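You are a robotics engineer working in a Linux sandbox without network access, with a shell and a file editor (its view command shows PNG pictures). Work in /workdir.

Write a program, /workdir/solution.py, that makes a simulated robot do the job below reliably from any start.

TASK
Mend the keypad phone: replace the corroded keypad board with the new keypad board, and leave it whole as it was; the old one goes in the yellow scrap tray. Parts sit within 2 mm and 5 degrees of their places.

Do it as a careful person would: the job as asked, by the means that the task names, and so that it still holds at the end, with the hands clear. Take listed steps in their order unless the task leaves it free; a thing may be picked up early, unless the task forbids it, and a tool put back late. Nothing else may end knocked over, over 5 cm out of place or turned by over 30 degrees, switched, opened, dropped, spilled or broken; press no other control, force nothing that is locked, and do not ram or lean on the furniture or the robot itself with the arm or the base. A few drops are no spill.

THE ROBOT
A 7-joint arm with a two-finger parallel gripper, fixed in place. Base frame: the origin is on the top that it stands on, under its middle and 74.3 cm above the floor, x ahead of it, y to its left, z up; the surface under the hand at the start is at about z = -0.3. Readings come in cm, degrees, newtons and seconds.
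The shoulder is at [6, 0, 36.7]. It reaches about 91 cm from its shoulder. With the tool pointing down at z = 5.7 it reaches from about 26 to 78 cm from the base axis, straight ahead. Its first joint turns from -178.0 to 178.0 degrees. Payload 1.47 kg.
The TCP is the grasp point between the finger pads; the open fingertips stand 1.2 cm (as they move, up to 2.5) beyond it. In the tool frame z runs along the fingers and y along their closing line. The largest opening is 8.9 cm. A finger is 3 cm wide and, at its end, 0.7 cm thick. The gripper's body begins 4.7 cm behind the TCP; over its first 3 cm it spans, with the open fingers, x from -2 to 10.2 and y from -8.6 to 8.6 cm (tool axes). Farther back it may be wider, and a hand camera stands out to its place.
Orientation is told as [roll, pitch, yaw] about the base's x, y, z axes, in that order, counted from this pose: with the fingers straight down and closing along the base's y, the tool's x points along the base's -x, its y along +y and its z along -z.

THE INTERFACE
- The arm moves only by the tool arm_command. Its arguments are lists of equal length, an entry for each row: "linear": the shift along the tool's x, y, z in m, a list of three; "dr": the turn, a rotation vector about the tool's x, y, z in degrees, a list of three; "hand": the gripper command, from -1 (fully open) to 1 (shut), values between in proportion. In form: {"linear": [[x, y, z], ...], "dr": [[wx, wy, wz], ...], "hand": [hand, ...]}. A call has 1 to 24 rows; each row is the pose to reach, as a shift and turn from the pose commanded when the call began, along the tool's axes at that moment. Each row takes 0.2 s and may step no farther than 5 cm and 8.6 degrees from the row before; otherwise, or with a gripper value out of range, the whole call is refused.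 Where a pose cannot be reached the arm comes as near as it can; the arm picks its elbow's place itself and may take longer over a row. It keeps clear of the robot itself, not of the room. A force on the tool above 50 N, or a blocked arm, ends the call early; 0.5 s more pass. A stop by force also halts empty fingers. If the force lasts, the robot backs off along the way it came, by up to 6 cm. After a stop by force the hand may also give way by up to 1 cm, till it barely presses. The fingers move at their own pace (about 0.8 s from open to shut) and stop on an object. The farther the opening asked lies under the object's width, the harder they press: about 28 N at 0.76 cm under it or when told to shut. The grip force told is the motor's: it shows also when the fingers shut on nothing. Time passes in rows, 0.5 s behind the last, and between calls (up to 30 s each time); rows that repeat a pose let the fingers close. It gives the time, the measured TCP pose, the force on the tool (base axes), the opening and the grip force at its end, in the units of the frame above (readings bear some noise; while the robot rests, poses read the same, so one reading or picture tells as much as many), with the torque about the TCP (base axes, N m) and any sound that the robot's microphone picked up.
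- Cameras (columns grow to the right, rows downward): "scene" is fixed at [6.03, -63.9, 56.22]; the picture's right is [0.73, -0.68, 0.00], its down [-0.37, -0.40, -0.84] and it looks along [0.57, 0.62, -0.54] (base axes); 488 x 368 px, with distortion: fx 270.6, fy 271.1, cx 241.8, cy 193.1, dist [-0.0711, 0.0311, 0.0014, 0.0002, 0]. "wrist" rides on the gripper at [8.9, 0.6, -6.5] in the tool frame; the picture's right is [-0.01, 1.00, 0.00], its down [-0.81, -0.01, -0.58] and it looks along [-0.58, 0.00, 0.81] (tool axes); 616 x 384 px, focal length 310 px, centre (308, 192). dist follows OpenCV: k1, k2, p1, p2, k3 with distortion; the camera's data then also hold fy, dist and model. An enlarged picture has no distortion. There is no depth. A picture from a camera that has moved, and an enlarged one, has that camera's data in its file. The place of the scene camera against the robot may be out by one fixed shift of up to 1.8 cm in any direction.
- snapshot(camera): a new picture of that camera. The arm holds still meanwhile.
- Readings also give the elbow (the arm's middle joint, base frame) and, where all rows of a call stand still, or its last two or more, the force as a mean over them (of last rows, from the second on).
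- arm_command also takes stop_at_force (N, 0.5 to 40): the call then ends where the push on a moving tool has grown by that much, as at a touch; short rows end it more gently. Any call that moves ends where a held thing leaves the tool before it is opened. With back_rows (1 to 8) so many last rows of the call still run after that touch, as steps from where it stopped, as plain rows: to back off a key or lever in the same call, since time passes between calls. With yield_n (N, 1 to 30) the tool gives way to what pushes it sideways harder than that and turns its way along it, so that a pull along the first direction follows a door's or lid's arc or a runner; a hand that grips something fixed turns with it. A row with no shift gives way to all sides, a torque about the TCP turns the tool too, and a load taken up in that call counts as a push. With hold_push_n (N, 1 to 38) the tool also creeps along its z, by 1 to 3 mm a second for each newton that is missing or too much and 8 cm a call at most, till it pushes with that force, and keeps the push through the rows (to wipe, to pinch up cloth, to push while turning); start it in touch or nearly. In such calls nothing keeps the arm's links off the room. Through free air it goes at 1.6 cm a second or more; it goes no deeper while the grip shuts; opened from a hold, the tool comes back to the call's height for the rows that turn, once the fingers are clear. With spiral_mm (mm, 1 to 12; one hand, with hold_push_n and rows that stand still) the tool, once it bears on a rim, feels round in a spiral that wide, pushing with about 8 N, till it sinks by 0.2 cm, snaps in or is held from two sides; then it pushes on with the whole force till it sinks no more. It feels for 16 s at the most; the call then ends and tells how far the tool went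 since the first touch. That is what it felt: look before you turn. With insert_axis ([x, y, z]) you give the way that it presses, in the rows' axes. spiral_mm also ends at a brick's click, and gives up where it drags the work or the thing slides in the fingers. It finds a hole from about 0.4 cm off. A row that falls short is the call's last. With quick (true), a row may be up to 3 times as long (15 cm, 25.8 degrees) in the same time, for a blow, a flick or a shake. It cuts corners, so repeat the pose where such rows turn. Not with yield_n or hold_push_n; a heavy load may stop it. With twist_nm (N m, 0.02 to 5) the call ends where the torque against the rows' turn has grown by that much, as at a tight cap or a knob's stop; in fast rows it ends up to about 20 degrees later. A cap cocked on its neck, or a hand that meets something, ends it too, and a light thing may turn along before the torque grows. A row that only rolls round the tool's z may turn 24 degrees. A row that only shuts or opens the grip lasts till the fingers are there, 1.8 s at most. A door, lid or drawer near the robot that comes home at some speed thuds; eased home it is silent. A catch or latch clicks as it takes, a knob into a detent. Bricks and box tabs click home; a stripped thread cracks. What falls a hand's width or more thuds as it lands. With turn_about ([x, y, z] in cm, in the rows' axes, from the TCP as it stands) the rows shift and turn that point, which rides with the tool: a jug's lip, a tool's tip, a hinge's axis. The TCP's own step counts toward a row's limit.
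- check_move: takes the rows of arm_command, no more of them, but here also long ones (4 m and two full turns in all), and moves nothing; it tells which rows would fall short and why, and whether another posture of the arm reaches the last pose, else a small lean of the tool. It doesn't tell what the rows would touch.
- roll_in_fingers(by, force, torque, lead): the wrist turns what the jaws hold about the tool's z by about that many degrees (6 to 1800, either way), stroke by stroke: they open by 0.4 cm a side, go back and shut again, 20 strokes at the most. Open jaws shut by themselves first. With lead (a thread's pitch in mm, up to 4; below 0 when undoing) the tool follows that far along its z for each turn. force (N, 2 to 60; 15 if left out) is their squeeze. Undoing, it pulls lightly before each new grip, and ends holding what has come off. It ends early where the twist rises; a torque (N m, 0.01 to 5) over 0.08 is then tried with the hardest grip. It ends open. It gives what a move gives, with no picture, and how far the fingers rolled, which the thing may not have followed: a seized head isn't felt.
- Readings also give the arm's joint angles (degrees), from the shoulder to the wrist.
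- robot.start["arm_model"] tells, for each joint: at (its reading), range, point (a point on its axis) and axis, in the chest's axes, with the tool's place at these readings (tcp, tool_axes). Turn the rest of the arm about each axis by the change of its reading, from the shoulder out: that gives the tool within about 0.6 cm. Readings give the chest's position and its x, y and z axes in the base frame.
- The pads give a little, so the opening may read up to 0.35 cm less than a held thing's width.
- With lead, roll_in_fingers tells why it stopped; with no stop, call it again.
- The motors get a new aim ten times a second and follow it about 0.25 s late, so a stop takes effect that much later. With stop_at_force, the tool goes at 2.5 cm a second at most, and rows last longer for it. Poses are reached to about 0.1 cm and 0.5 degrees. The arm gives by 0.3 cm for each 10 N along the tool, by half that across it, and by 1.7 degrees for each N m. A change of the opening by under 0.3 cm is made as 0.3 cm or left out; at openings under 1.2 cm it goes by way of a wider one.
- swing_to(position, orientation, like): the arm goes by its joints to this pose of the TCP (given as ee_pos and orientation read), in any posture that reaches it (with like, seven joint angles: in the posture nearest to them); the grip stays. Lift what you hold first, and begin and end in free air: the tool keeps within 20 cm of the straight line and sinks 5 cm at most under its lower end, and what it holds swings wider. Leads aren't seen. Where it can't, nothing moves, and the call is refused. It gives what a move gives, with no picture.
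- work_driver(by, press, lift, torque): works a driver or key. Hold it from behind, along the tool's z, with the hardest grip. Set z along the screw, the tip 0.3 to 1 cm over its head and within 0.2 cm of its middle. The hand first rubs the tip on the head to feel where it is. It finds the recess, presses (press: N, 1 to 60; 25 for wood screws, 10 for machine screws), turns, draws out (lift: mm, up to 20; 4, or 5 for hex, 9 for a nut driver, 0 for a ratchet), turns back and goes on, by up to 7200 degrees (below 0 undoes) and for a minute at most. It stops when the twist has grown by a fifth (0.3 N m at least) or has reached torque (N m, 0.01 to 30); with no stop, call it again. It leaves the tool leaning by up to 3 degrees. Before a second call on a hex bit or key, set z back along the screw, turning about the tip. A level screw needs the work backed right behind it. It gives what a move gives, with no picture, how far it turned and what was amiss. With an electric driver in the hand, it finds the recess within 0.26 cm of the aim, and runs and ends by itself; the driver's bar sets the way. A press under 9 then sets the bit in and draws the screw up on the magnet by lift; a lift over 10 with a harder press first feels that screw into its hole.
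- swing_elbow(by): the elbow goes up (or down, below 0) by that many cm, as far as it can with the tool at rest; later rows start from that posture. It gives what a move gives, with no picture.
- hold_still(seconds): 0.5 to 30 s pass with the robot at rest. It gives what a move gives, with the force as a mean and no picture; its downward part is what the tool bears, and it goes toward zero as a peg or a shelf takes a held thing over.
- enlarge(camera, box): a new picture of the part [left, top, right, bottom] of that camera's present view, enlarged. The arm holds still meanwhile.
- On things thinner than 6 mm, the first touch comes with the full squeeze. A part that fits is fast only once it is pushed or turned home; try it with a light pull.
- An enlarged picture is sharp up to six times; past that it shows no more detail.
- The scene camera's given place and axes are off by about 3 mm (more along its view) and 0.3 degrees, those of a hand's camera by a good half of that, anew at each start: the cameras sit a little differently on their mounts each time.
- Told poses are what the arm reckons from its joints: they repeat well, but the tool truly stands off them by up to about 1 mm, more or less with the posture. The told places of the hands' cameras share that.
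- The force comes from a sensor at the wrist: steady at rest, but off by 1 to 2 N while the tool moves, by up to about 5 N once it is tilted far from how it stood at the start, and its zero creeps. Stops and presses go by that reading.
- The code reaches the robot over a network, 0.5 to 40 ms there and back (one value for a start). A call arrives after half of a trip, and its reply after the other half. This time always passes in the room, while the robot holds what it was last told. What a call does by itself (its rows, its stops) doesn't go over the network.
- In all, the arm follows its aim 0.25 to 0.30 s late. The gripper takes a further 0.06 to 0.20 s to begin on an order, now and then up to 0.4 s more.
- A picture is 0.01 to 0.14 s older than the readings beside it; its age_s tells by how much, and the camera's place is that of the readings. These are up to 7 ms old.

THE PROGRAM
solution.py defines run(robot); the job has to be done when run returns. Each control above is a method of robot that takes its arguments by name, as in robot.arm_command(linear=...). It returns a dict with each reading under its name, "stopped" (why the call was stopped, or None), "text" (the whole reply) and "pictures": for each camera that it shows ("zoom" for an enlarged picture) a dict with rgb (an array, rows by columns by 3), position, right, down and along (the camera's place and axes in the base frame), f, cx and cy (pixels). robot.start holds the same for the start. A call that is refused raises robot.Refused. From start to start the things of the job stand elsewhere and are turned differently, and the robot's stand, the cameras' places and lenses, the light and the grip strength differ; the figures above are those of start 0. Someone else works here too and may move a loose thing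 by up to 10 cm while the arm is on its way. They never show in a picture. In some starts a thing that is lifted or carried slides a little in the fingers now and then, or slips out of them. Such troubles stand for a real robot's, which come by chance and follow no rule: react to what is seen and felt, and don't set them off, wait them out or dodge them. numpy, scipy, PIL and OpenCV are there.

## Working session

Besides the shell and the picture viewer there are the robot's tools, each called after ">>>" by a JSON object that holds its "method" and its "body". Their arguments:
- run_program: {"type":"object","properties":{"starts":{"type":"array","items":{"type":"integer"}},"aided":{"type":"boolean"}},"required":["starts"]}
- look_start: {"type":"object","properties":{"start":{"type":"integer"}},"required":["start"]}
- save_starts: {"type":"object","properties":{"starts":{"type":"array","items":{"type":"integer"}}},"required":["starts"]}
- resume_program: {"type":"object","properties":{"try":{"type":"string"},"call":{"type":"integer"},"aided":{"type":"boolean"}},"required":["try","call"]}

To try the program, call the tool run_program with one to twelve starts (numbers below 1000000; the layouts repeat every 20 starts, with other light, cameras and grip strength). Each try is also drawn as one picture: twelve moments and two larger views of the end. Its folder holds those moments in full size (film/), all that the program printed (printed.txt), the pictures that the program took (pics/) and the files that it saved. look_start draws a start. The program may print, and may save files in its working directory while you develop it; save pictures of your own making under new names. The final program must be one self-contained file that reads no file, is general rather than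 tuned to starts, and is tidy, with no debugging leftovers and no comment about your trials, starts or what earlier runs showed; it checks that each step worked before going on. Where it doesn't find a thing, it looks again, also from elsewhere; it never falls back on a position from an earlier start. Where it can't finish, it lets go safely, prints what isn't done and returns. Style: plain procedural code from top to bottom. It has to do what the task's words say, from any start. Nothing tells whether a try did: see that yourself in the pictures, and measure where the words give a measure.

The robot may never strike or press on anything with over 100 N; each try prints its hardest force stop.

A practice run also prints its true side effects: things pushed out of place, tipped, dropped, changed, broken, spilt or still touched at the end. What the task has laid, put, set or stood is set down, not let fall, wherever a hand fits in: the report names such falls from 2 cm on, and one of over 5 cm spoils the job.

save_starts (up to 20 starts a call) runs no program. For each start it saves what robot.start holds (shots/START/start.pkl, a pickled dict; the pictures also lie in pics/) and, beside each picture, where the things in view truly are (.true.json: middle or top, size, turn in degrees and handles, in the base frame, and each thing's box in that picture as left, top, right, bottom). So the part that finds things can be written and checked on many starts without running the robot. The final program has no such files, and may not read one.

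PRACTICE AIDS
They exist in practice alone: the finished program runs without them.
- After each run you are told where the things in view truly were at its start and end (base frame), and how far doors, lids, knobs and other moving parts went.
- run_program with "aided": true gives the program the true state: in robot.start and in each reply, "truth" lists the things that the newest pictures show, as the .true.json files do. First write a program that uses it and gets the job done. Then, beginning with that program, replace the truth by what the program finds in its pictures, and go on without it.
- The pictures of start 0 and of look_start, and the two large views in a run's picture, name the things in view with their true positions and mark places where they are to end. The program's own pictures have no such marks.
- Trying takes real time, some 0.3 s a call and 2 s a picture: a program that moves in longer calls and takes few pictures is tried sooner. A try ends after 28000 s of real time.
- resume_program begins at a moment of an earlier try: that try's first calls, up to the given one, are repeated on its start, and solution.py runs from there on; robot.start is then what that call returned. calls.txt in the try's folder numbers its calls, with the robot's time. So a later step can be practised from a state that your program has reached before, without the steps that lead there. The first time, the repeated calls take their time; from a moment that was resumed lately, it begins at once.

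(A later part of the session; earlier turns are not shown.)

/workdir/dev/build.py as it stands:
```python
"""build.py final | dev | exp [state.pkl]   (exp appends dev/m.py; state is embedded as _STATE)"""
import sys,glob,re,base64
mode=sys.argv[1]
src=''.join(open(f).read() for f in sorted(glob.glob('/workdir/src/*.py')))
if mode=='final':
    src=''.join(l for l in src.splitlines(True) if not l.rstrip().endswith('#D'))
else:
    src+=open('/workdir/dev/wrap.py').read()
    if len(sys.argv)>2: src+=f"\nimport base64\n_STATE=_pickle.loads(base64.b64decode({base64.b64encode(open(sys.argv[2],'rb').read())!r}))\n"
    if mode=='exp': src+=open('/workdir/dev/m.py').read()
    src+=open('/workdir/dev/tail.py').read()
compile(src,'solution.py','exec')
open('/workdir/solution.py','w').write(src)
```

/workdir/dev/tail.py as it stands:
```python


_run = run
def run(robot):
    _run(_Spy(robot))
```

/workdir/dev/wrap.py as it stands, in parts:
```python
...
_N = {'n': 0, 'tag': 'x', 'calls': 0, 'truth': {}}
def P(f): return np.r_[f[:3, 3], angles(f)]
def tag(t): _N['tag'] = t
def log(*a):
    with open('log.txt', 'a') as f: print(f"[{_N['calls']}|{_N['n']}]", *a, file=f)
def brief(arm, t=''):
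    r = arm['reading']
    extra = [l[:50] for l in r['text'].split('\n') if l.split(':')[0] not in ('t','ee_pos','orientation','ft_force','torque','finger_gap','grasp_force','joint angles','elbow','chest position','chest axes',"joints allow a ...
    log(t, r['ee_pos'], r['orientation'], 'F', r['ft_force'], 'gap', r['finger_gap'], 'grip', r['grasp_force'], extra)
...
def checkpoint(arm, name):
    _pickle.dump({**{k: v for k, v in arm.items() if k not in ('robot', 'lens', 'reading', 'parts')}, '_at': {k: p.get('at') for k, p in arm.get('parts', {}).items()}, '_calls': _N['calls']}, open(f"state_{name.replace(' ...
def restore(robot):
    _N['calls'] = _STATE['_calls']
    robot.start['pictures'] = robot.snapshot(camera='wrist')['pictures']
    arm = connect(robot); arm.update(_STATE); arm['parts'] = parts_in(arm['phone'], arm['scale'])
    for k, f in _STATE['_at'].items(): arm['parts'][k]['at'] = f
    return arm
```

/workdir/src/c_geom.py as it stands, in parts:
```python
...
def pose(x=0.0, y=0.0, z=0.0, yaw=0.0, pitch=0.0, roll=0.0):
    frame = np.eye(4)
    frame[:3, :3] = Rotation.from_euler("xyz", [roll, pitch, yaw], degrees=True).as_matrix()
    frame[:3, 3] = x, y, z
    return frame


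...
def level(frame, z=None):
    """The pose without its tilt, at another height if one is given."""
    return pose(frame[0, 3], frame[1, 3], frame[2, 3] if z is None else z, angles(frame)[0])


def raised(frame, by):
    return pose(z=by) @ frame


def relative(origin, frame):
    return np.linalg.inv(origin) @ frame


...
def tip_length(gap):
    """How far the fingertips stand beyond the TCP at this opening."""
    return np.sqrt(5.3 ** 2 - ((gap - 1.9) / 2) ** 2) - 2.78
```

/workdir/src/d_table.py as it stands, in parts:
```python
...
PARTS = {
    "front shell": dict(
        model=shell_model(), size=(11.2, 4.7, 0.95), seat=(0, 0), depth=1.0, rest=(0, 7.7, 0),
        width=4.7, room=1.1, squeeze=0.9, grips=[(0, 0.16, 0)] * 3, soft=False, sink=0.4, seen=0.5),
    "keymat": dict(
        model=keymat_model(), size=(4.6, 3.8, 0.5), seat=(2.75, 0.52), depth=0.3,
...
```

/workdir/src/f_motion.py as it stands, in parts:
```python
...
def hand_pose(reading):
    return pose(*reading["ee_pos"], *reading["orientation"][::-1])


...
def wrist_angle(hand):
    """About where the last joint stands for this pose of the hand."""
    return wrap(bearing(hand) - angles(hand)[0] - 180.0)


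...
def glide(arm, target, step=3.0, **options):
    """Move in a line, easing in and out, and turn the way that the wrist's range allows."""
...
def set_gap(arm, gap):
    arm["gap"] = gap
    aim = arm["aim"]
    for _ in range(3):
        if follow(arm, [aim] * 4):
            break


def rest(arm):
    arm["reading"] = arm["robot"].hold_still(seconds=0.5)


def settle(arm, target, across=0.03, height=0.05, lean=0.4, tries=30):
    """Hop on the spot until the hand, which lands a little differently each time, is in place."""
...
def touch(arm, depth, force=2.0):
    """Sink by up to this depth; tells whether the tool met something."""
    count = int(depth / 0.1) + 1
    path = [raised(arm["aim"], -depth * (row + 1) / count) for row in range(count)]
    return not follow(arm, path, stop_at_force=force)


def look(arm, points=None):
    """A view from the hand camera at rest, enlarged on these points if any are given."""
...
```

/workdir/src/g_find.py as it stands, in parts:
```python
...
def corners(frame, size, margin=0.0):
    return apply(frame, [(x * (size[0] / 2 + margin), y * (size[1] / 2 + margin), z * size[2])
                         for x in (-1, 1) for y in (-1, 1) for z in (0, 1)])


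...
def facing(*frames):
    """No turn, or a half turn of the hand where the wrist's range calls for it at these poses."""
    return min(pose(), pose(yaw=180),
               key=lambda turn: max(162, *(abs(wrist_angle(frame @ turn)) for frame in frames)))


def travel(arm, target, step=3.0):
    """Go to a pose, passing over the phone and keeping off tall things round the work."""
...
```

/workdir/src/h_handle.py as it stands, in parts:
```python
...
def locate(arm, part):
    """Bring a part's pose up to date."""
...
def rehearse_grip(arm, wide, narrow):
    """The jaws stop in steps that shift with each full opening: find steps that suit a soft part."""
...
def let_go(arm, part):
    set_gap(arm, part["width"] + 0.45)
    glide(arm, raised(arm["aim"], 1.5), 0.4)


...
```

```bash
cd /workdir; for s in 0 3 7 9 12 15 16; do echo "== $s"; bash dev/L 036_start$s EXP | cut -d' ' -f2- | sed 's/np.float64//g; s/EXP//' | cut -c1-150; done; bash dev/L 036_start4 | tail -18
```

```text
== 0
1 B 14 -1.6 .068 .165 .02 -.009 | ((-.002), .7) True .068 .0 1.5 | [.1 .6 .1] 4 0 [-.11 -.13 .18 -2.46 2.05 -4.07]
2 None [.1 .6 .1] 5 0
3 [.1 .6 .1] 5 0 [-.1 -.11 .19 -2.35 1.77 -4.99]
2 None [.1 .2 .1] 0 0
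3 [.1 .2 .1] 0 0 [-. -.06 -.05 -1.17 . -.]
1 B 8 -1.6 .138 .123 .01 -.009 | ((0.068), 1.9) True .138 .3 1.6 | [.1 .6 .1] 5 0 [-.37 -.03 .2 -1.14 5.48 -.32]
2 [.13 .02 -.07 -.37 -.7 .35] [1.2 1.9 .1] 5 0
3 [.1 .2 .1] 0 0 [-.03 -.03 . .77 . .]
1 B 28 -1.6 .068 .16 .04 .011 | ((0.068), .1) True .068 .0 1.6 | [.1 .2 .1] 0 0 [-.04 . .02 .85 . .]
1 A 28 -.8 .068 .17 .04 -.024 | None False .138 .1 2.0 | [.3 .6 .1] 2 0 [.02 -.05 .32 -7.92 2.17 -.97]
1 C 8 -.8 .068 .143 .02 -.021 | ((0.068), .7) True .068 .0 5.1 | [.1 .6 .1] 4 0 [-.03 -.08 .24 -9.67 2.28 -4.46]
2 None [.9 2.2 .1] 16 0
3 [.1 .6 .1] 5 0 [.06 -.14 .15 -9.7 1. -5.07]
2 None [.1 .4 .1] 3 0
3 [.1 .4 .1] 3 0 [.21 .03 .15 -15.78 -.93 -2.62]
2 None [.1 .4 .1] 3 0
3 [.1 .4 .1] 3 0 [.25 -.03 .16 -14.51 -1.95 -1.26]
1 B 28 -.8 .068 .1 .0 -.013 | ((0.068), .1) True .068 .7 1.5 | [.1 .6 .1] 4 0 [-.09 -.09 .14 -14.93 1.41 -4.27]
2 None [.1 .6 .1] 4 0
3 [.1 .6 .1] 5 0 [-.13 .02 .21 -11.59 4.64 -.87]
2 [.04 -.01 .01 .28 . .84] [1.2 1.8 .1] 4 0
3 [.1 .2 .1] 0 0 [.02 .07 .02 .27 . -.]
== 3
1 C 14 -.8 .069 .146 .0 .016 | ((-.021), 1.9) True .069 .0 5.1 | [. .1 .1] 0 0 [-.05 .05 -.01 1.32 . -.]
1 C 8 -1.6 .069 .115 .02 .023 | ((0.069), .0) True .069 .0 5.1 | [. .1 .1] 0 0 [.03 .11 -.01 .87 . -.]
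1 A 28 -.8 .099 .141 .03 -.024 | None True .099 .3 1.9 | [.2 .5 .1] 2 0 [-.33 .16 .26 2.25 2.1 .27]
1 A 28 -.8 .069 .131 .03 .018 | None True .039 .3 2.0 | [. .5 .1] 5 0 [-.7 .16 .2 3.12 5.53 -.12]
2 [.04 .02 .02 .21 -. .2] [1.1 1.8 .1] 6 0
3 [. .1 .1] 0 0 [.01 .02 -.01 -.05 . -.]
1 B 14 -.8 .099 .176 .0 .016 | ((0.039), 27.2) False .069 .0 .8 | [. .1 .1] 0 0 [.03 .04 -.02 .01 . -.]
1 B 8 -1.6 .099 .145 .03 -.001 | ((0.039), 1.4) True .039 1.1 1.5 | [. .3 .1] 2 2 [-.28 .02 .07 -.22 2.04 -.44]
1 A 8 -1.6 .099 .165 .16 .02 | None False .069 .1 1.9 | [. .3 .1] 2 2 [-.19 . .06 -.35 2.08 -.17]
1 C 28 -1.6 .069 .111 .14 .014 | ((0.069), .6) True .099 .0 5.1 | [. .2 .1] 2 2 [-.12 .02 .05 -.56 2.02 -.14]
1 B 28 -.8 .099 .151 .12 .008 | ((0.069), 1.7) True .099 .4 1.5 | [. .6 .1] 7 2 [-.53 . .24 -.67 6.73 -.21]
2 [.09 -.02 .01 -.02 -. .21] [1. 1.9 .1] 8 2
3 [. .2 .1] 2 2 [-.69 .05 .08 -.02 2.09 -.37]
== 7
1 A 14 -.8 .089 .139 .02 -.003 | None False .149 .0 1.7 | [-. .2 .] 0 0 [.07 -.06 -. -.86 . -.]
1 B 28 -1.6 .089 .106 .01 .008 | ((0.089), .6) True .089 .1 1.5 | [-. .1 .] 0 0 [.11 -.07 .01 -1.1 . .]
1 A 14 -.8 .089 .139 .02 -.002 | None True .089 .0 1.9 | [-. .5 .] 5 0 [-.22 -.11 .22 .05 4.9 -.13]
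2 [.18 .02 -.07 .24 -2.29 .41] [1.2 2. .] 3 0
3 [-. .5 .] 5 0 [-.21 .03 .22 .22 5.02 -.33]
2 [.13 . -.11 -.04 -.82 .33] [1.1 1.9 .] 4 0
3 [-. .2 .] 0 0 [-.07 -.03 . -.29 . .]
1 A 8 -1.6 .049 .167 -.01 .023 | None True -.011 1.7 2.0 | [-. .3 .] 2 2 [-.4 -.02 .11 .05 2.3 .18]
1 A 14 -1.6 .089 .159 .16 .023 | None False .089 .2 1.6 | [-. .3 .] 2 2 [-.4 .04 .1 -.29 2.63 .12]
2 None [-. .3 .] 2 2
3 [-. .3 .] 2 2 [-.24 -.01 .08 -.67 2.13 .35]
1 B 8 -1.6 .089 .107 .14 .025 | ((0.049), .3) True .089 .2 1.6 | [-. .7 .] 7 2 [-.54 -.13 .24 -.89 6.67 -.1]
2 [.04 .03 .01 -.03 . .11] [1.1 2.1 .] 7 2
3 [-. .3 .] 2 2 [-.08 -.05 .09 .46 2.59 .17]
2 None [-. .3 .] 2 2
3 [-. .3 .] 2 2 [-.06 -.04 .11 1.23 2.36 -.17]
1 B 8 -.8 .049 .147 .11 .006 | ((-.011), 1.6) True .049 .1 1.5 | [-. .3 .] 2 2 [-.48 .09 .11 3.35 2.36 .07]
1 A 8 -1.6 .089 .167 .15 -.033 | None False .089 .0 1.2 | [-. .3 .] 2 2 [-.68 .83 .08 8.48 2.09 .13]
1 B 14 -1.6 .089 .119 .18 -.002 | ((0.089), .2) True .089 .5 1.6 | [-. .8 .] 7 2 [-1.14 .79 .31 8.74 7.48 .47]
== 9
1 A 8 -1.6 .041 .176 .01 .017 | None True .041 .1 1.9 | [-. .2 -.] 0 0 [.09 .05 -. .81 . .]
1 B 8 -.8 .141 .166 .02 .016 | ((0.011), 17.7) True -.859 .9 2.2 | [-. .3 -.] 2 2 [-.27 .06 .08 .64 2.28 -.04]
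1 B 8 -1.6 .041 .156 .14 .009 | ((0.011), .8) True .041 .1 1.6 | [-. .3 -.] 2 2 [-.29 .1 .06 .61 2.02 -.15]
1 A 28 -1.6 .141 .174 .15 -.005 | None True .041 1.3 2.0 | [.1 .3 -.] 2 2 [-.67 .06 .1 1.29 2.27 .13]
1 A 28 -.8 .091 .114 .13 .0 | None True .091 .1 2.0 | [.1 .3 -.] 2 2 [-.63 .09 .08 1.35 1.96 -.26]
1 A 8 -.8 .141 .166 .12 -.002 | None False .091 .0 1.8 | [.1 .4 -.] 2 2 [-.66 .24 .07 2.79 1.85 .04]
1 B 14 -1.6 .041 .147 .15 .019 | ((0.011), .3) True .041 .1 1.6 | [.1 .3 -.] 2 2 [-.64 .24 .11 2.92 2.24 .16]
1 C 14 -.8 .091 .137 .12 .017 | ((0.011), 1.4) True .011 1.3 5.0 | [.1 .4 -.] 2 2 [-1.06 .23 .13 2.89 2.47 .24]
1 A 14 -.8 .091 .167 .13 .001 | None True .011 1.9 2.0 | [.1 .4 -.] 2 2 [-1.53 .22 .08 1.56 2.43 .05]
1 B 28 -.8 .141 .144 .13 -.011 | ((0.141), 1.1) True .161 .1 1.5 | [-. .4 -.] 2 2 [-1.48 .45 .07 6.97 2.03 .31]
1 A 14 -.8 .141 .157 .13 .001 | None True .141 .6 1.9 | [.1 .8 -.] 6 2 [-1.82 .5 .26 7.29 4.5 3.31]
2 [.18 -.04 .25 -.11 1.6 -3.41] [1. 2.2 -.] 11 2
3 [-. .3 -.] 2 2 [.1 -.11 .06 .86 2.72 -.02]
2 None [-. .3 -.] 2 2
3 [-. .3 -.] 2 2 [.11 -.1 .04 .88 2.62 .02]
2 None [-. .3 -.] 2 2
3 [-. .3 -.] 2 2 [.18 -.09 .03 .96 2.69 -.34]
== 12
1 A 28 -.8 .058 .127 .02 .003 | None True .058 .4 2.0 | [-. .5 .] 5 0 [.37 .04 .09 -.08 4.88 -.25]
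2 None [-. .5 .] 5 0
3 [-. .5 .] 5 0 [-.43 .1 .27 .58 5.81 -.01]
2 [.08 -. -.04 -.16 -.87 .13] [1.2 1.8 .] 5 0
3 [-. .2 .] 0 0 [-.01 .05 .01 -1.08 . .]
1 A 8 -1.6 .058 .132 .01 -.015 | None True .058 .0 1.9 | [-. .2 .] 0 0 [.02 .05 .01 -.91 -. .]
1 A 14 -.8 .058 .163 .02 -.003 | None False .028 .1 1.7 | [.2 .5 .] 2 2 [-.02 .05 .27 .17 -. .]
1 B 14 -.8 .058 .153 .26 -.006 | ((0.058), .1) True .058 .0 1.5 | [-. .2 .] 0 0 [.06 .06 .05 .64 . -.]
1 A 28 -.8 .058 .137 .02 -.024 | None True .058 .2 2.0 | [-. .2 .] 0 0 [.08 .04 .05 .73 . -.]
1 A 14 -1.6 .058 .143 .01 -.0 | None True .058 .1 2.1 | [-. .2 .] 0 0 [.05 -.02 .03 -.93 . .]
1 C 8 -1.6 .058 .142 .02 .02 | ((0.058), .0) True .058 .0 5.0 | [-. .2 .] 0 0 [.09 .01 .01 -.88 -. -.]
1 B 14 -.8 .118 .153 .02 -.021 | ((0.028), 1.1) True .028 1.3 1.5 | [.1 .5 .] 4 2 [-.24 -.06 .18 -2.94 1.98 -3.42]
2 [-.02 .02 -. -.1 -.96 3.42] [1.4 1.7 .] 1 2
3 [-. .3 .] 2 2 [.01 -.02 .07 -.11 2.04 -.3]
1 A 8 -.8 .118 .112 .1 .012 | None True .118 .0 1.9 | [-. .3 .] 2 2 [.03 -.02 .06 -.17 2.26 -.03]
1 A 8 -1.6 -2.852 .162 .12 .012 | None False .678 .0 1.3 | [-. .4 .] 5 5 [.09 -.06 .21 -.18 1.68 4.9]
2 None [-. .5 .] 4 2
3 [-. .5 .] 4 2 [.17 -.08 .18 -.65 2.45 3.7]
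== 15
1 A 8 -.8 .102 .129 .0 .01 | None True .072 .2 1.9 | [. .5 .] 5 0 [-.41 .05 .15 -.22 5.1 .12]
2 [.03 -.01 -. -. -. -.02] [1.1 1.8 .] 6 0
3 [. .1 .] 0 0 [-.01 -. -.01 -1.2 . -.]
1 B 14 -1.6 .072 .19 .03 .005 | ((-.018), 2.1) True .142 .1 2.1 | [. .3 .] 3 0 [.39 -.21 .1 -6.54 -3.13 -.15]
2 None [. .4 .] 3 0
3 [. .3 .] 3 0 [.42 -1.08 .09 -12.62 -3.34 -.48]
2 [.08 . -. .07 -. .79] [1.1 1.5 .] 2 0
3 [. .1 .] 0 0 [-.03 . -.02 .02 . .]
1 B 14 -1.6 .102 .12 .01 -.014 | ((-.018), 16.7) True .012 26.8 1.5 | [. .4 .] 4 2 [-.2 -.18 .18 -4.52 1.96 -3.37]
2 None [. .2 .] 2 2
3 [. .2 .] 2 2 [-.37 -.17 .06 -2.47 2.22 -.23]
1 C 28 -.8 .102 .166 .13 .025 | ((0.072), 1.6) True .102 .5 5.1 | [. .8 .] 8 2 [-.8 -.15 .34 -3.01 8.1 -.81]
2 [.16 .11 .14 .11 .93 .9] [1. 2.2 .] 11 2
3 [. .2 .] 2 2 [-.06 . .11 .3 2.67 .05]
2 [.09 .01 -.05 .08 -1.88 .14] [1.1 1.5 .] 2 2
3 [. .2 .] 2 2 [-.09 -. .06 -.21 2.17 -.03]
1 A 8 -1.6 .072 .129 .14 .01 | None True .072 .1 1.9 | [. .2 .] 2 2 [-.05 .02 .03 -.22 2.15 -.07]
1 B 14 -1.6 .072 .13 .13 -.007 | ((0.012), 1.2) True .072 .2 1.5 | [. .2 .] 2 2 [-.11 -.02 .08 -.17 2.28 .03]
1 A 28 -.8 .072 .126 .1 .011 | None True .072 .0 2.0 | [. .2 .] 2 2 [-.11 -.02 .07 -.24 2.18 -.03]
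1 A 8 -.8 .072 .169 .1 .023 | None True -.018 .6 2.0 | [. .2 .] 2 2 [-.22 -.06 .07 -.31 2.39 .02]
== 16
1 A 8 -.8 .092 .125 -.0 .025 | None True .092 .1 2.0 | [-.1 . -.] 0 0 [.02 .01 -.03 .67 -. -.]
1 A 14 -.8 .122 .126 -.01 -.001 | None True .122 .0 2.2 | [-.1 .1 -.] 0 0 [.02 -.06 -. -.57 . .]
1 C 28 -.8 .092 .181 -.02 -.019 | ((0.022), .2) True .022 .1 5.1 | [-.1 .3 -.] 3 0 [.17 -.23 .11 -6.52 -2.57 -1.22]
2 None [-.1 .3 -.] 3 0
3 [-.1 .3 -.] 3 0 [.12 -.23 .12 -6.89 -2.14 -1.47]
2 None [-.1 .3 -.] 3 0
3 [-.1 .3 -.] 3 0 [.05 -.11 .07 -3.64 -.93 -2.76]
2 None [-.1 .3 -.] 3 0
3 [-.1 .3 -.] 3 0 [.04 -.09 .08 -3.59 -.49 -3.09]
2 None [-.1 .1 -.] 0 0
3 [-.1 .1 -.] 0 0 [.08 -.03 .03 -2.18 . .]
1 A 8 -.8 .122 .135 -.0 -.011 | None False .122 .2 1.7 | [-.1 .1 -.] 0 0 [.01 -.06 -. -1.28 . -.]
1 A 8 -.8 .122 .165 -.01 .013 | None False .122 .0 1.9 | [-.1 .4 -.] 4 0 [-.21 .13 .18 -10.13 4.32 .18]
2 [.03 -.17 .13 -.28 .89 -.57] [1. 1.9 -.] 6 0
3 [-.1 . -.] 0 0 [.02 -.04 -.01 .1 . -.]
1 C 28 -.8 .122 .161 -.02 -.023 | ((0.092), 26.6) False .092 .0 4.1 | [-.1 .1 -.] 0 0 [.03 -.01 . .63 . .]
1 A 28 -1.6 .092 .181 -.01 .022 | None True .092 .1 2.2 | [-.1 .1 -.] 0 0 [.11 -.01 -.01 .57 -. .]
1 A 28 -1.6 .092 .151 .0 -.014 | None True .022 .9 2.0 | [-.1 .2 -.] 2 2 [-.22 -.06 .04 .17 1.94 -.12]
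[199|43] rehearsed 0 3.07 3.08
[203|43] miss [.012 -.014 -.002 .116 . .1] [6.3, 37.2, 22.1, 121.2, -30.0, 26.7, -127.2]
[204|43] grip .050 -.002 [48.4, 24.77, 4.9] [.1, .0, -1.3] F [-.1, .6, .4] gap 3.08 grip .1 []
[206|44] measure display 1 [-.024 .009 . .068] .91 free [-.027 .009 .008 .08 -.036 .15] .91 bow .0
[209|45] measure display 1 [-.025 .004 . -.002] .92 free [-.031 .003 .013 .004 -.054 .074] .92 bow .0
[212|46] measure display 1 [-.025 -.005 -. -.037] .93 free [-.023 -.004 -.006 -.026 -.069 .118] .92 bow .0
[215|47] measure keymat 1 [-.344 -.132 -. -.189] .35 free [-.292 -.127 -.033 .519 6.193 .317] .59 bow .0
[215|47] up [48.38, 24.76, 6.0] [.1, .0, -1.3] F [-.3, .6, .3] gap 3.08 grip .0 []
[215|47] TRUE rubber keymat [48.2, 24.7, 2.3] [4.4, 3.6, .5] -1.0 0 [2.1, 2.6]
[221|48] measure keymat 1 [.647 -.513 . -.71] .11 free [.585 -.516 .015 -1.049 -1.009 -.5] .1 bow .0
[221|48] LOST
[221|48] TRUE rubber keymat [48.2, 24.7, 2.3] [4.4, 3.6, .5] -1.0 0 [2.1, 2.6]
[223|48] hover [.031 -.008 .416 .083 -.307 -.] [49.4, 20.8, -2.9, 153.6, -72.6, 3.8, -60.5]
[224|48] down [23.32, 25.72, 3.44] [.0, -6.5, -.4] F [-.3, .8, .5] gap 3.08 grip .0 []
[225|48] at [.051 -.028 -.074 .083 -.307 -.]
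[236|51] measure keymat 3 [.161 -.136 -.357 -1.06] .09 free [.204 -.146 -.402 -1.72 2.333 -1.787] .1 bow .0
[236|51] LOCATE keymat [.161 -.136 -.357 -1.06 . .] .09
[236|51] TRUE rubber keymat [48.2, 24.7, 2.3] [4.4, 3.6, .5] -1.0 0 [2.1, 2.6]
```

```bash
cd /workdir; ls runs/036_start0/*.st runs/036_start15/*.st; cp dev/m.py dev/m_twostage.py; cat > dev/m.py <<'E'

def run(robot):
    arm = restore(robot)
    part = arm['parts']['display']; tag('exp')
    locate(arm, part); at = level(part['at'], part['seat'][2, 3]); turn = facing(at); W = part['width']
    for pitch in (0, 4, 10, 28, 50):
        for d in (1.5, .8, .5, .4, .3, .24, .18, .14, .10, .07, .04):
            hand = at @ pose(-1.0 if pitch else -1.5, 0, .35) @ turn @ pose(pitch=-pitch) @ pose(1.5, 0, tip_length(W - d))
            travel(arm, raised(hand, .6))
            set_gap(arm, W + .6); set_gap(arm, W - d)
            settle(arm, raised(hand, .3), .02, .1)
            miss = P(relative(level(hand), level(hand_pose(arm['reading']))))
            F0 = arm['reading']['ft_force'][2]; g0 = arm['reading']['finger_gap']
            hit = touch(arm, .6, 1.5); rest(arm); r = arm['reading']
            log('EXP', pitch, round((W - g0) / 2, 3), round((W - r['finger_gap']) / 2, 3), 'h', round(hand[2, 3] - r['ee_pos'][2], 3), hit, round(r['ft_force'][2] - F0, 1), r['grasp_force'], round(miss[1], 3))
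            glide(arm, raised(hand, .8), .4)
E
python dev/build.py exp runs/036_start0/state_exp_*.st
```

```text
runs/036_start0/state_exp_215.st
runs/036_start0/state_front_shell_60.st
runs/036_start0/state_keymat_105.st
runs/036_start15/state_exp_149.st
runs/036_start15/state_front_shell_56.st
runs/036_start15/state_keymat_97.st
```

```bash
cd /workdir; sed -i 's/pose(-1.0 if pitch else -1.5, 0, .35) @ turn @ pose(pitch=-pitch) @ pose(1.5, 0/pose(0, 0, .35) @ turn @ pose(1.0 if pitch else 1.5, pitch=pitch) @ pose(-1.5, 0/' dev/m.py; grep -n 'hand = ' dev/m.py; python dev/build.py exp runs/036_start0/state_exp_215.st
```

```text
8:            hand = at @ pose(0, 0, .35) @ turn @ pose(1.0 if pitch else 1.5, pitch=pitch) @ pose(-1.5, 0, tip_length(W - d))
```

>>> {"method": "resume_program", "body": {"try": "036_start0", "call": 215, "aided": true}}

```text
start 0: the program ran to its end; ended at 1143 s after 682 calls; force stops 0; side effects: kp display is still touched; picture: runs/037_start0/film.png
truly, at the start (base frame, cm): new keypad board middle [64.6, 26.2, 1.1], turned -6.0 degrees; rubber keymat middle [48.1, 23.6, 2.5], turned -6.0 degrees; red front shell middle [45.3, 23.8, 2.2], turned -6.0 degrees; yellow scrap tray top [52.1, 10.1, 0.1], turned 15.0 degrees; spare parts mat middle [26.5, 26.6, 0.2], turned -6.0 degrees; keypad phone leaflet middle [47.9, 49.7, 13.8], turned -6.0 degrees
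truly, at the end (base frame, cm): new keypad board middle [64.6, 26.2, 1.1], turned -6.0 degrees; oblong earpiece middle [40.7, 24.2, 2.4], turned -6.0 degrees; small display middle [43.3, 23.9, 3.4], turned -6.0 degrees; white dome sheet middle [48.2, 23.6, 2.2], turned -4.0 degrees; rubber keymat middle [22.7, 26.5, 1.1], turned -5.0 degrees; red front shell middle [27.2, 33.8, 1.3], turned -5.0 degrees; corroded keypad board middle [45.3, 23.8, 2.3], turned -6.0 degrees; yellow scrap tray top [52.1, 10.1, 0.1], turned 15.0 degrees; yellow scrap tray middle [52.1, 10.1, 0.8], turned 15.0 degrees; spare parts mat middle [26.5, 26.6, 0.2], turned -6.0 degrees; circuit board mat middle [65.0, 29.5, 0.3], turned -6.0 degrees; keypad phone leaflet middle [47.9, 49.7, 13.8], turned -6.0 degrees
```

```bash
cd /workdir; bash dev/L 037_start0 EXP | cut -d' ' -f3- | paste - - 
```

```text
0 .759 .759 h .006 True .8 .0 .002	0 .409 .409 h .004 True .0 .1 .003
0 .269 .269 h .012 True .3 .0 -.009	0 .199 .199 h .017 True -.3 .1 .013
0 .164 .164 h .021 True .5 .1 .009	0 .114 .114 h .038 True .3 .0 -.001
0 .114 .114 h .034 True .4 .1 .011	0 .059 .059 h .041 True .1 .1 .002
0 .059 .059 h .069 True .7 .1 -.009	0 .059 .059 h .067 True .7 .7 .009
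0 .024 .009 h .135 True .2 .1 .011	4 .759 .759 h -.006 True .4 .0 -.008
4 .429 .429 h .022 True .4 .0 .019	4 .269 .269 h .04 True .5 .1 -.01
4 .219 .219 h .015 True .3 .0 .001	4 .164 .164 h .04 True 1.0 .0 .001
4 .129 .129 h .046 True .1 .1 .019	4 .059 .059 h .083 True .4 .0 .009
4 .059 .059 h .08 True .5 .1 .011	4 .059 .059 h .067 True .3 .2 -.019
4 .024 .024 h .105 True .6 .1 -.011	4 .024 .024 h .113 True .4 .0 -.01
10 .759 .759 h .028 True .6 .0 -.014	10 .429 .429 h .016 True .4 .0 .015
10 .269 .269 h .024 True .0 .0 .005	10 .219 .199 h .029 True .7 1.0 -.022
10 .184 .164 h .054 True .4 .9 .017	10 .129 .129 h .031 True .3 .0 .014
10 .079 .024 h .107 True .4 27.1 .016	10 .079 .024 h .034 True .0 2.5 -.015
10 .039 .009 h -.008 True -.6 1.6 .018	10 .024 .009 h .28 False .7 .8 -.005
10 .009 .009 h .308 False .4 .1 -.013	28 .759 .759 h -.125 True -.1 .1 .001
28 .409 .409 h -.125 True -.3 .1 .014	28 .269 .269 h -.096 True .4 .1 .008
28 .219 .219 h -.091 True .5 .0 -.012	28 .164 .164 h -.085 True .1 .1 -.001
28 .129 .129 h -.059 True .8 .1 -.012	28 .129 .129 h -.112 True .3 .1 -.018
28 .059 .059 h -.074 True .4 .2 -.008	28 .059 .024 h -.066 True .3 1.3 .009
28 .024 .009 h .162 True .6 .6 -.017	28 .009 .009 h .26 False -.1 .6 .02
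50 .759 .759 h -.135 True -.1 .1 .018	50 .409 .409 h -.093 True .2 .1 .003
50 .269 .269 h -.101 True .4 .0 -.018	50 .199 .219 h -.114 True -.3 .1 -.013
50 .164 .164 h -.088 True .1 .6 .005	50 .129 .129 h -.08 True .8 .1 .001
50 .129 .114 h -.082 True 1.3 .4 .002	50 .059 .024 h -.024 True .3 18.0 -.017
50 .039 .009 h .024 True .1 1.2 .011	50 .024 .009 h .153 True -.3 .3 .005
50 .024 .009 h .152 True -.7 .5 .014	
```

```bash
cd /workdir; cat > dev/m.py <<'E'

_transfer = transfer
def transfer(arm, name, target, tolerance):
    if name == 'dome sheet':
        checkpoint(arm, 'exp'); experiment(arm); raise RuntimeError('over')
    _transfer(arm, name, target, tolerance)
PARTS['keymat']['squeeze'] = .1

def experiment(arm):
    rng = np.random.default_rng(int(arm['scale']*1e6))
    part = arm['parts']['dome sheet']; tag('exp')
    seat = part['seat']; W = part['width']
    turn = min(pose(), pose(yaw=180), key=lambda t: abs(wrist_angle(seat @ t)))
    def state():
        look(arm, corners(seat, part['size'], 1.5))
        T = _N['truth']; D = T['white dome sheet']; Bo = T['corroded keypad board']
        return (np.r_[D['foot_top_z'], Bo['foot_top_z'][0] + .12] - seat[2,3]).round(1), D['tilt'], Bo['tilt']
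    locate(arm, part); last = 0
    for k in range(24):
        pitch = (72, 60)[k // 6 % 2]
        sq = rng.choice([.05, .08, .11]); depth = rng.uniform(.06, .14); c = np.cos(np.radians(pitch))
        hand = seat @ pose(0, 0, .1) @ turn @ pose(pitch=pitch) @ pose(-1.5, 0, tip_length(W))
        wide, narrow = W + .6, W - sq
        if pitch != last:
            if not last: travel(arm, raised(seat @ turn, 8))
            ok = glide(arm, raised(hand, 5)); brief(arm, f'EXP lean {ok}'); log(arm['reading']['joint angles'], arm['reading']['elbow'])
            if not last: arm['robot'].snapshot(camera='scene')
            glide(arm, raised(hand, 1.0)); set_gap(arm, 1.0); d = []
            for _ in range(2):
                touch(arm, 1.5); rest(arm)
                d.append(arm["reading"]["ee_pos"][2] - (tip_length(1.0) - tip_length(W)) * c - hand[2, 3])
                glide(arm, raised(hand, 1.0), 0.4)
            log('EXP top', np.round(d, 3)); dtop = np.mean(d); last = pitch
        hand = raised(hand, dtop - depth)
        rehearse_grip(arm, wide, narrow); free = arm['reading']['finger_gap']
        set_gap(arm, wide); settle(arm, raised(hand, 1.0), 0.05, 0.1)
        if touch(arm, 0.9, 4.0): log('EXP BLOCKED'); glide(arm, raised(hand, 1.5), .4); continue
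        F0 = arm['reading']['ft_force'][2]
        settle(arm, hand, .025, .05, .3); miss = P(relative(level(hand), hand_pose(arm['reading'])))
        set_gap(arm, narrow); r1 = arm['reading']; s1 = s2 = ''
        if r1['grasp_force'] < 8:
            glide(arm, raised(hand, .3), .1); s1 = state()
            if s1[0][1] > .25 and s1[0][2] < .15 and s1[2] < 1:
                glide(arm, raised(hand, 1.1), .1); arm['robot'].hold_still(seconds=8); s2 = state()
                settle(arm, raised(hand, .6), .02, .03, .3)
            touch(arm, arm['aim'][2, 3] - hand[2, 3] - .05, 2)
        let_go(arm, part); s3 = state()
        log('EXP', pitch, round(W - free, 3), round(depth - miss[2], 3), round(miss[1], 3), '|', round(W - r1['finger_gap'], 3), r1['grasp_force'], round(depth - r1['ee_pos'][2] + hand[2, 3], 3), round(r1['ft_force'][2] - F0, 1), '|', *s1, '|', *s2, '|', *s3)
        if s3[0][0] < -.6: break
E
python dev/build.py exp
```

```text
(no output)
```

>>> {"method": "run_program", "body": {"starts": [0,4,12,16], "aided": true}}

```text
start 0: the program ran to its end; ended at 1234 s after 847 calls; force stops 0; side effects: none; picture: runs/038_start0/film.png
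truly, at the start (base frame, cm): new keypad board middle [64.6, 26.2, 1.1], turned -6.0 degrees; rubber keymat middle [48.1, 23.6, 2.5], turned -6.0 degrees; red front shell middle [45.3, 23.8, 2.2], turned -6.0 degrees; yellow scrap tray top [52.1, 10.1, 0.1], turned 15.0 degrees; spare parts mat middle [26.5, 26.6, 0.2], turned -6.0 degrees; keypad phone leaflet middle [47.9, 49.7, 13.8], turned -6.0 degrees
truly, at the end (base frame, cm): new keypad board middle [64.6, 26.2, 1.1], turned -6.0 degrees; small display middle [43.3, 24.0, 2.4], turned -5.0 degrees; white dome sheet middle [48.1, 23.6, 2.2], turned -5.0 degrees; rubber keymat middle [22.7, 26.7, 1.1], turned -5.0 degrees; red front shell middle [27.2, 33.8, 1.3], turned -6.0 degrees; corroded keypad board middle [45.3, 23.8, 2.3], turned -6.0 degrees; yellow scrap tray top [52.1, 10.1, 0.1], turned 15.0 degrees; yellow scrap tray middle [52.1, 10.1, 0.8], turned 15.0 degrees; keypad phone leaflet middle [47.9, 49.7, 13.8], turned -6.0 degrees; circuit board mat middle [65.0, 29.5, 0.3], turned -6.0 degrees; spare parts mat middle [26.5, 26.6, 0.2], turned -6.0 degrees
Not done: over.

start 4: the program ran to its end; ended at 1522 s after 1011 calls; force stops 0; side effects: none; picture: runs/038_start4/film.png
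truly, at the start (base frame, cm): new keypad board middle [68.7, 28.7, 0.9], turned -1.0 degrees; rubber keymat middle [48.3, 24.7, 2.4], turned -1.0 degrees; red front shell middle [45.6, 24.7, 2.1], turned -1.0 degrees; yellow scrap tray top [60.2, 16.4, 0.0], turned 10.0 degrees; yellow scrap tray middle [60.2, 16.4, 0.6], turned 10.0 degrees
truly, at the end (base frame, cm): new keypad board middle [68.7, 28.7, 0.9], turned -1.0 degrees; small display middle [43.7, 24.7, 2.2], turned -1.0 degrees; white dome sheet middle [48.3, 24.6, 2.1], turned -2.0 degrees; rubber keymat middle [23.0, 25.9, 1.0], turned -2.0 degrees; red front shell middle [26.9, 33.8, 1.2], turned -2.0 degrees; corroded keypad board middle [45.6, 24.7, 2.1], turned -1.0 degrees; yellow scrap tray top [60.2, 16.4, 0.0], turned 10.0 degrees; yellow scrap tray middle [60.2, 16.4, 0.6], turned 10.0 degrees; spare parts mat middle [26.7, 26.1, 0.2], turned -1.0 degrees; keypad phone leaflet middle [48.0, 52.2, 12.0], turned -1.0 degrees; circuit board mat middle [68.8, 32.4, 0.2], turned -1.0 degrees; small camera module middle [7.1, 20.2, 1.1], turned -1.0 degrees
Not done: over.

start 12: the program ran to its end; ended at 1930 s after 1244 calls; force stops 0; side effects: none; picture: runs/038_start12/film.png
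truly, at the start (base frame, cm): new keypad board middle [42.3, -1.8, 1.4], turned -137.0 degrees; rubber keymat middle [52.3, 10.8, 2.6], turned -136.0 degrees; red front shell middle [54.1, 12.6, 2.3], turned -136.0 degrees; yellow scrap tray top [28.5, 9.0, 0.2], turned -140.0 degrees; yellow scrap tray middle [28.5, 9.0, 0.9], turned -140.0 degrees; spare parts mat middle [68.4, 25.2, 0.5], turned -136.0 degrees
truly, at the end (base frame, cm): new keypad board middle [42.3, -1.8, 1.4], turned -137.0 degrees; oblong earpiece middle [57.2, 15.7, 2.4], turned -136.0 degrees; small display middle [55.5, 13.9, 2.4], turned -135.0 degrees; white dome sheet middle [52.3, 10.7, 2.3], turned -134.0 degrees; rubber keymat middle [71.2, 28.3, 1.3], turned -135.0 degrees; red front shell middle [73.5, 20.2, 1.5], turned -135.0 degrees; corroded keypad board middle [54.1, 12.6, 2.4], turned -135.0 degrees; yellow scrap tray top [28.5, 9.0, 0.2], turned -140.0 degrees; circuit board mat middle [44.7, -4.4, 0.5], turned -137.0 degrees; keypad phone leaflet middle [69.9, -7.9, 12.2], turned -137.0 degrees; yellow scrap tray middle [28.5, 9.0, 0.9], turned -140.0 degrees; spare parts mat middle [68.4, 25.2, 0.5], turned -136.0 degrees; camera bezel middle [78.3, 35.4, 1.2], turned -136.0 degrees; copper heat plate middle [82.4, 30.8, 1.1], turned -136.0 degrees
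Not done: over.

start 16: the program ran to its end; ended at 1756 s after 1137 calls; force stops 0; side effects: none; picture: runs/038_start16/film.png
truly, at the start (base frame, cm): new keypad board middle [72.5, -22.7, 0.8], turned -40.0 degrees; rubber keymat middle [60.1, -14.1, 2.2], turned -44.0 degrees; red front shell middle [58.2, -12.3, 1.9], turned -44.0 degrees; yellow scrap tray top [61.2, -33.5, -0.2], turned -42.0 degrees
truly, at the end (base frame, cm): new keypad board middle [72.5, -22.7, 0.8], turned -40.0 degrees; small display middle [56.8, -11.0, 2.0], turned -44.0 degrees; white dome sheet middle [60.2, -14.2, 1.9], turned -43.0 degrees; rubber keymat middle [42.3, 3.5, 0.9], turned -43.0 degrees; red front shell middle [49.9, 6.6, 1.1], turned -44.0 degrees; corroded keypad board middle [58.2, -12.3, 2.0], turned -44.0 degrees; yellow scrap tray top [61.2, -33.5, -0.2], turned -42.0 degrees; circuit board mat middle [74.8, -20.0, 0.0], turned -40.0 degrees; keypad phone leaflet middle [79.5, 4.6, 13.3], turned -45.0 degrees; yellow scrap tray middle [61.2, -33.5, 0.5], turned -42.0 degrees; spare parts mat middle [45.1, 1.5, 0.0], turned -44.0 degrees; camera bezel middle [34.8, 10.8, 0.6], turned -44.0 degrees; copper heat plate middle [39.2, 15.0, 0.6], turned -44.0 degrees; narrow cover plate middle [35.5, 18.5, 0.6], turned -44.0 degrees; loudspeaker box middle [30.6, 14.7, 0.7], turned -44.0 degrees
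Not done: over.
```

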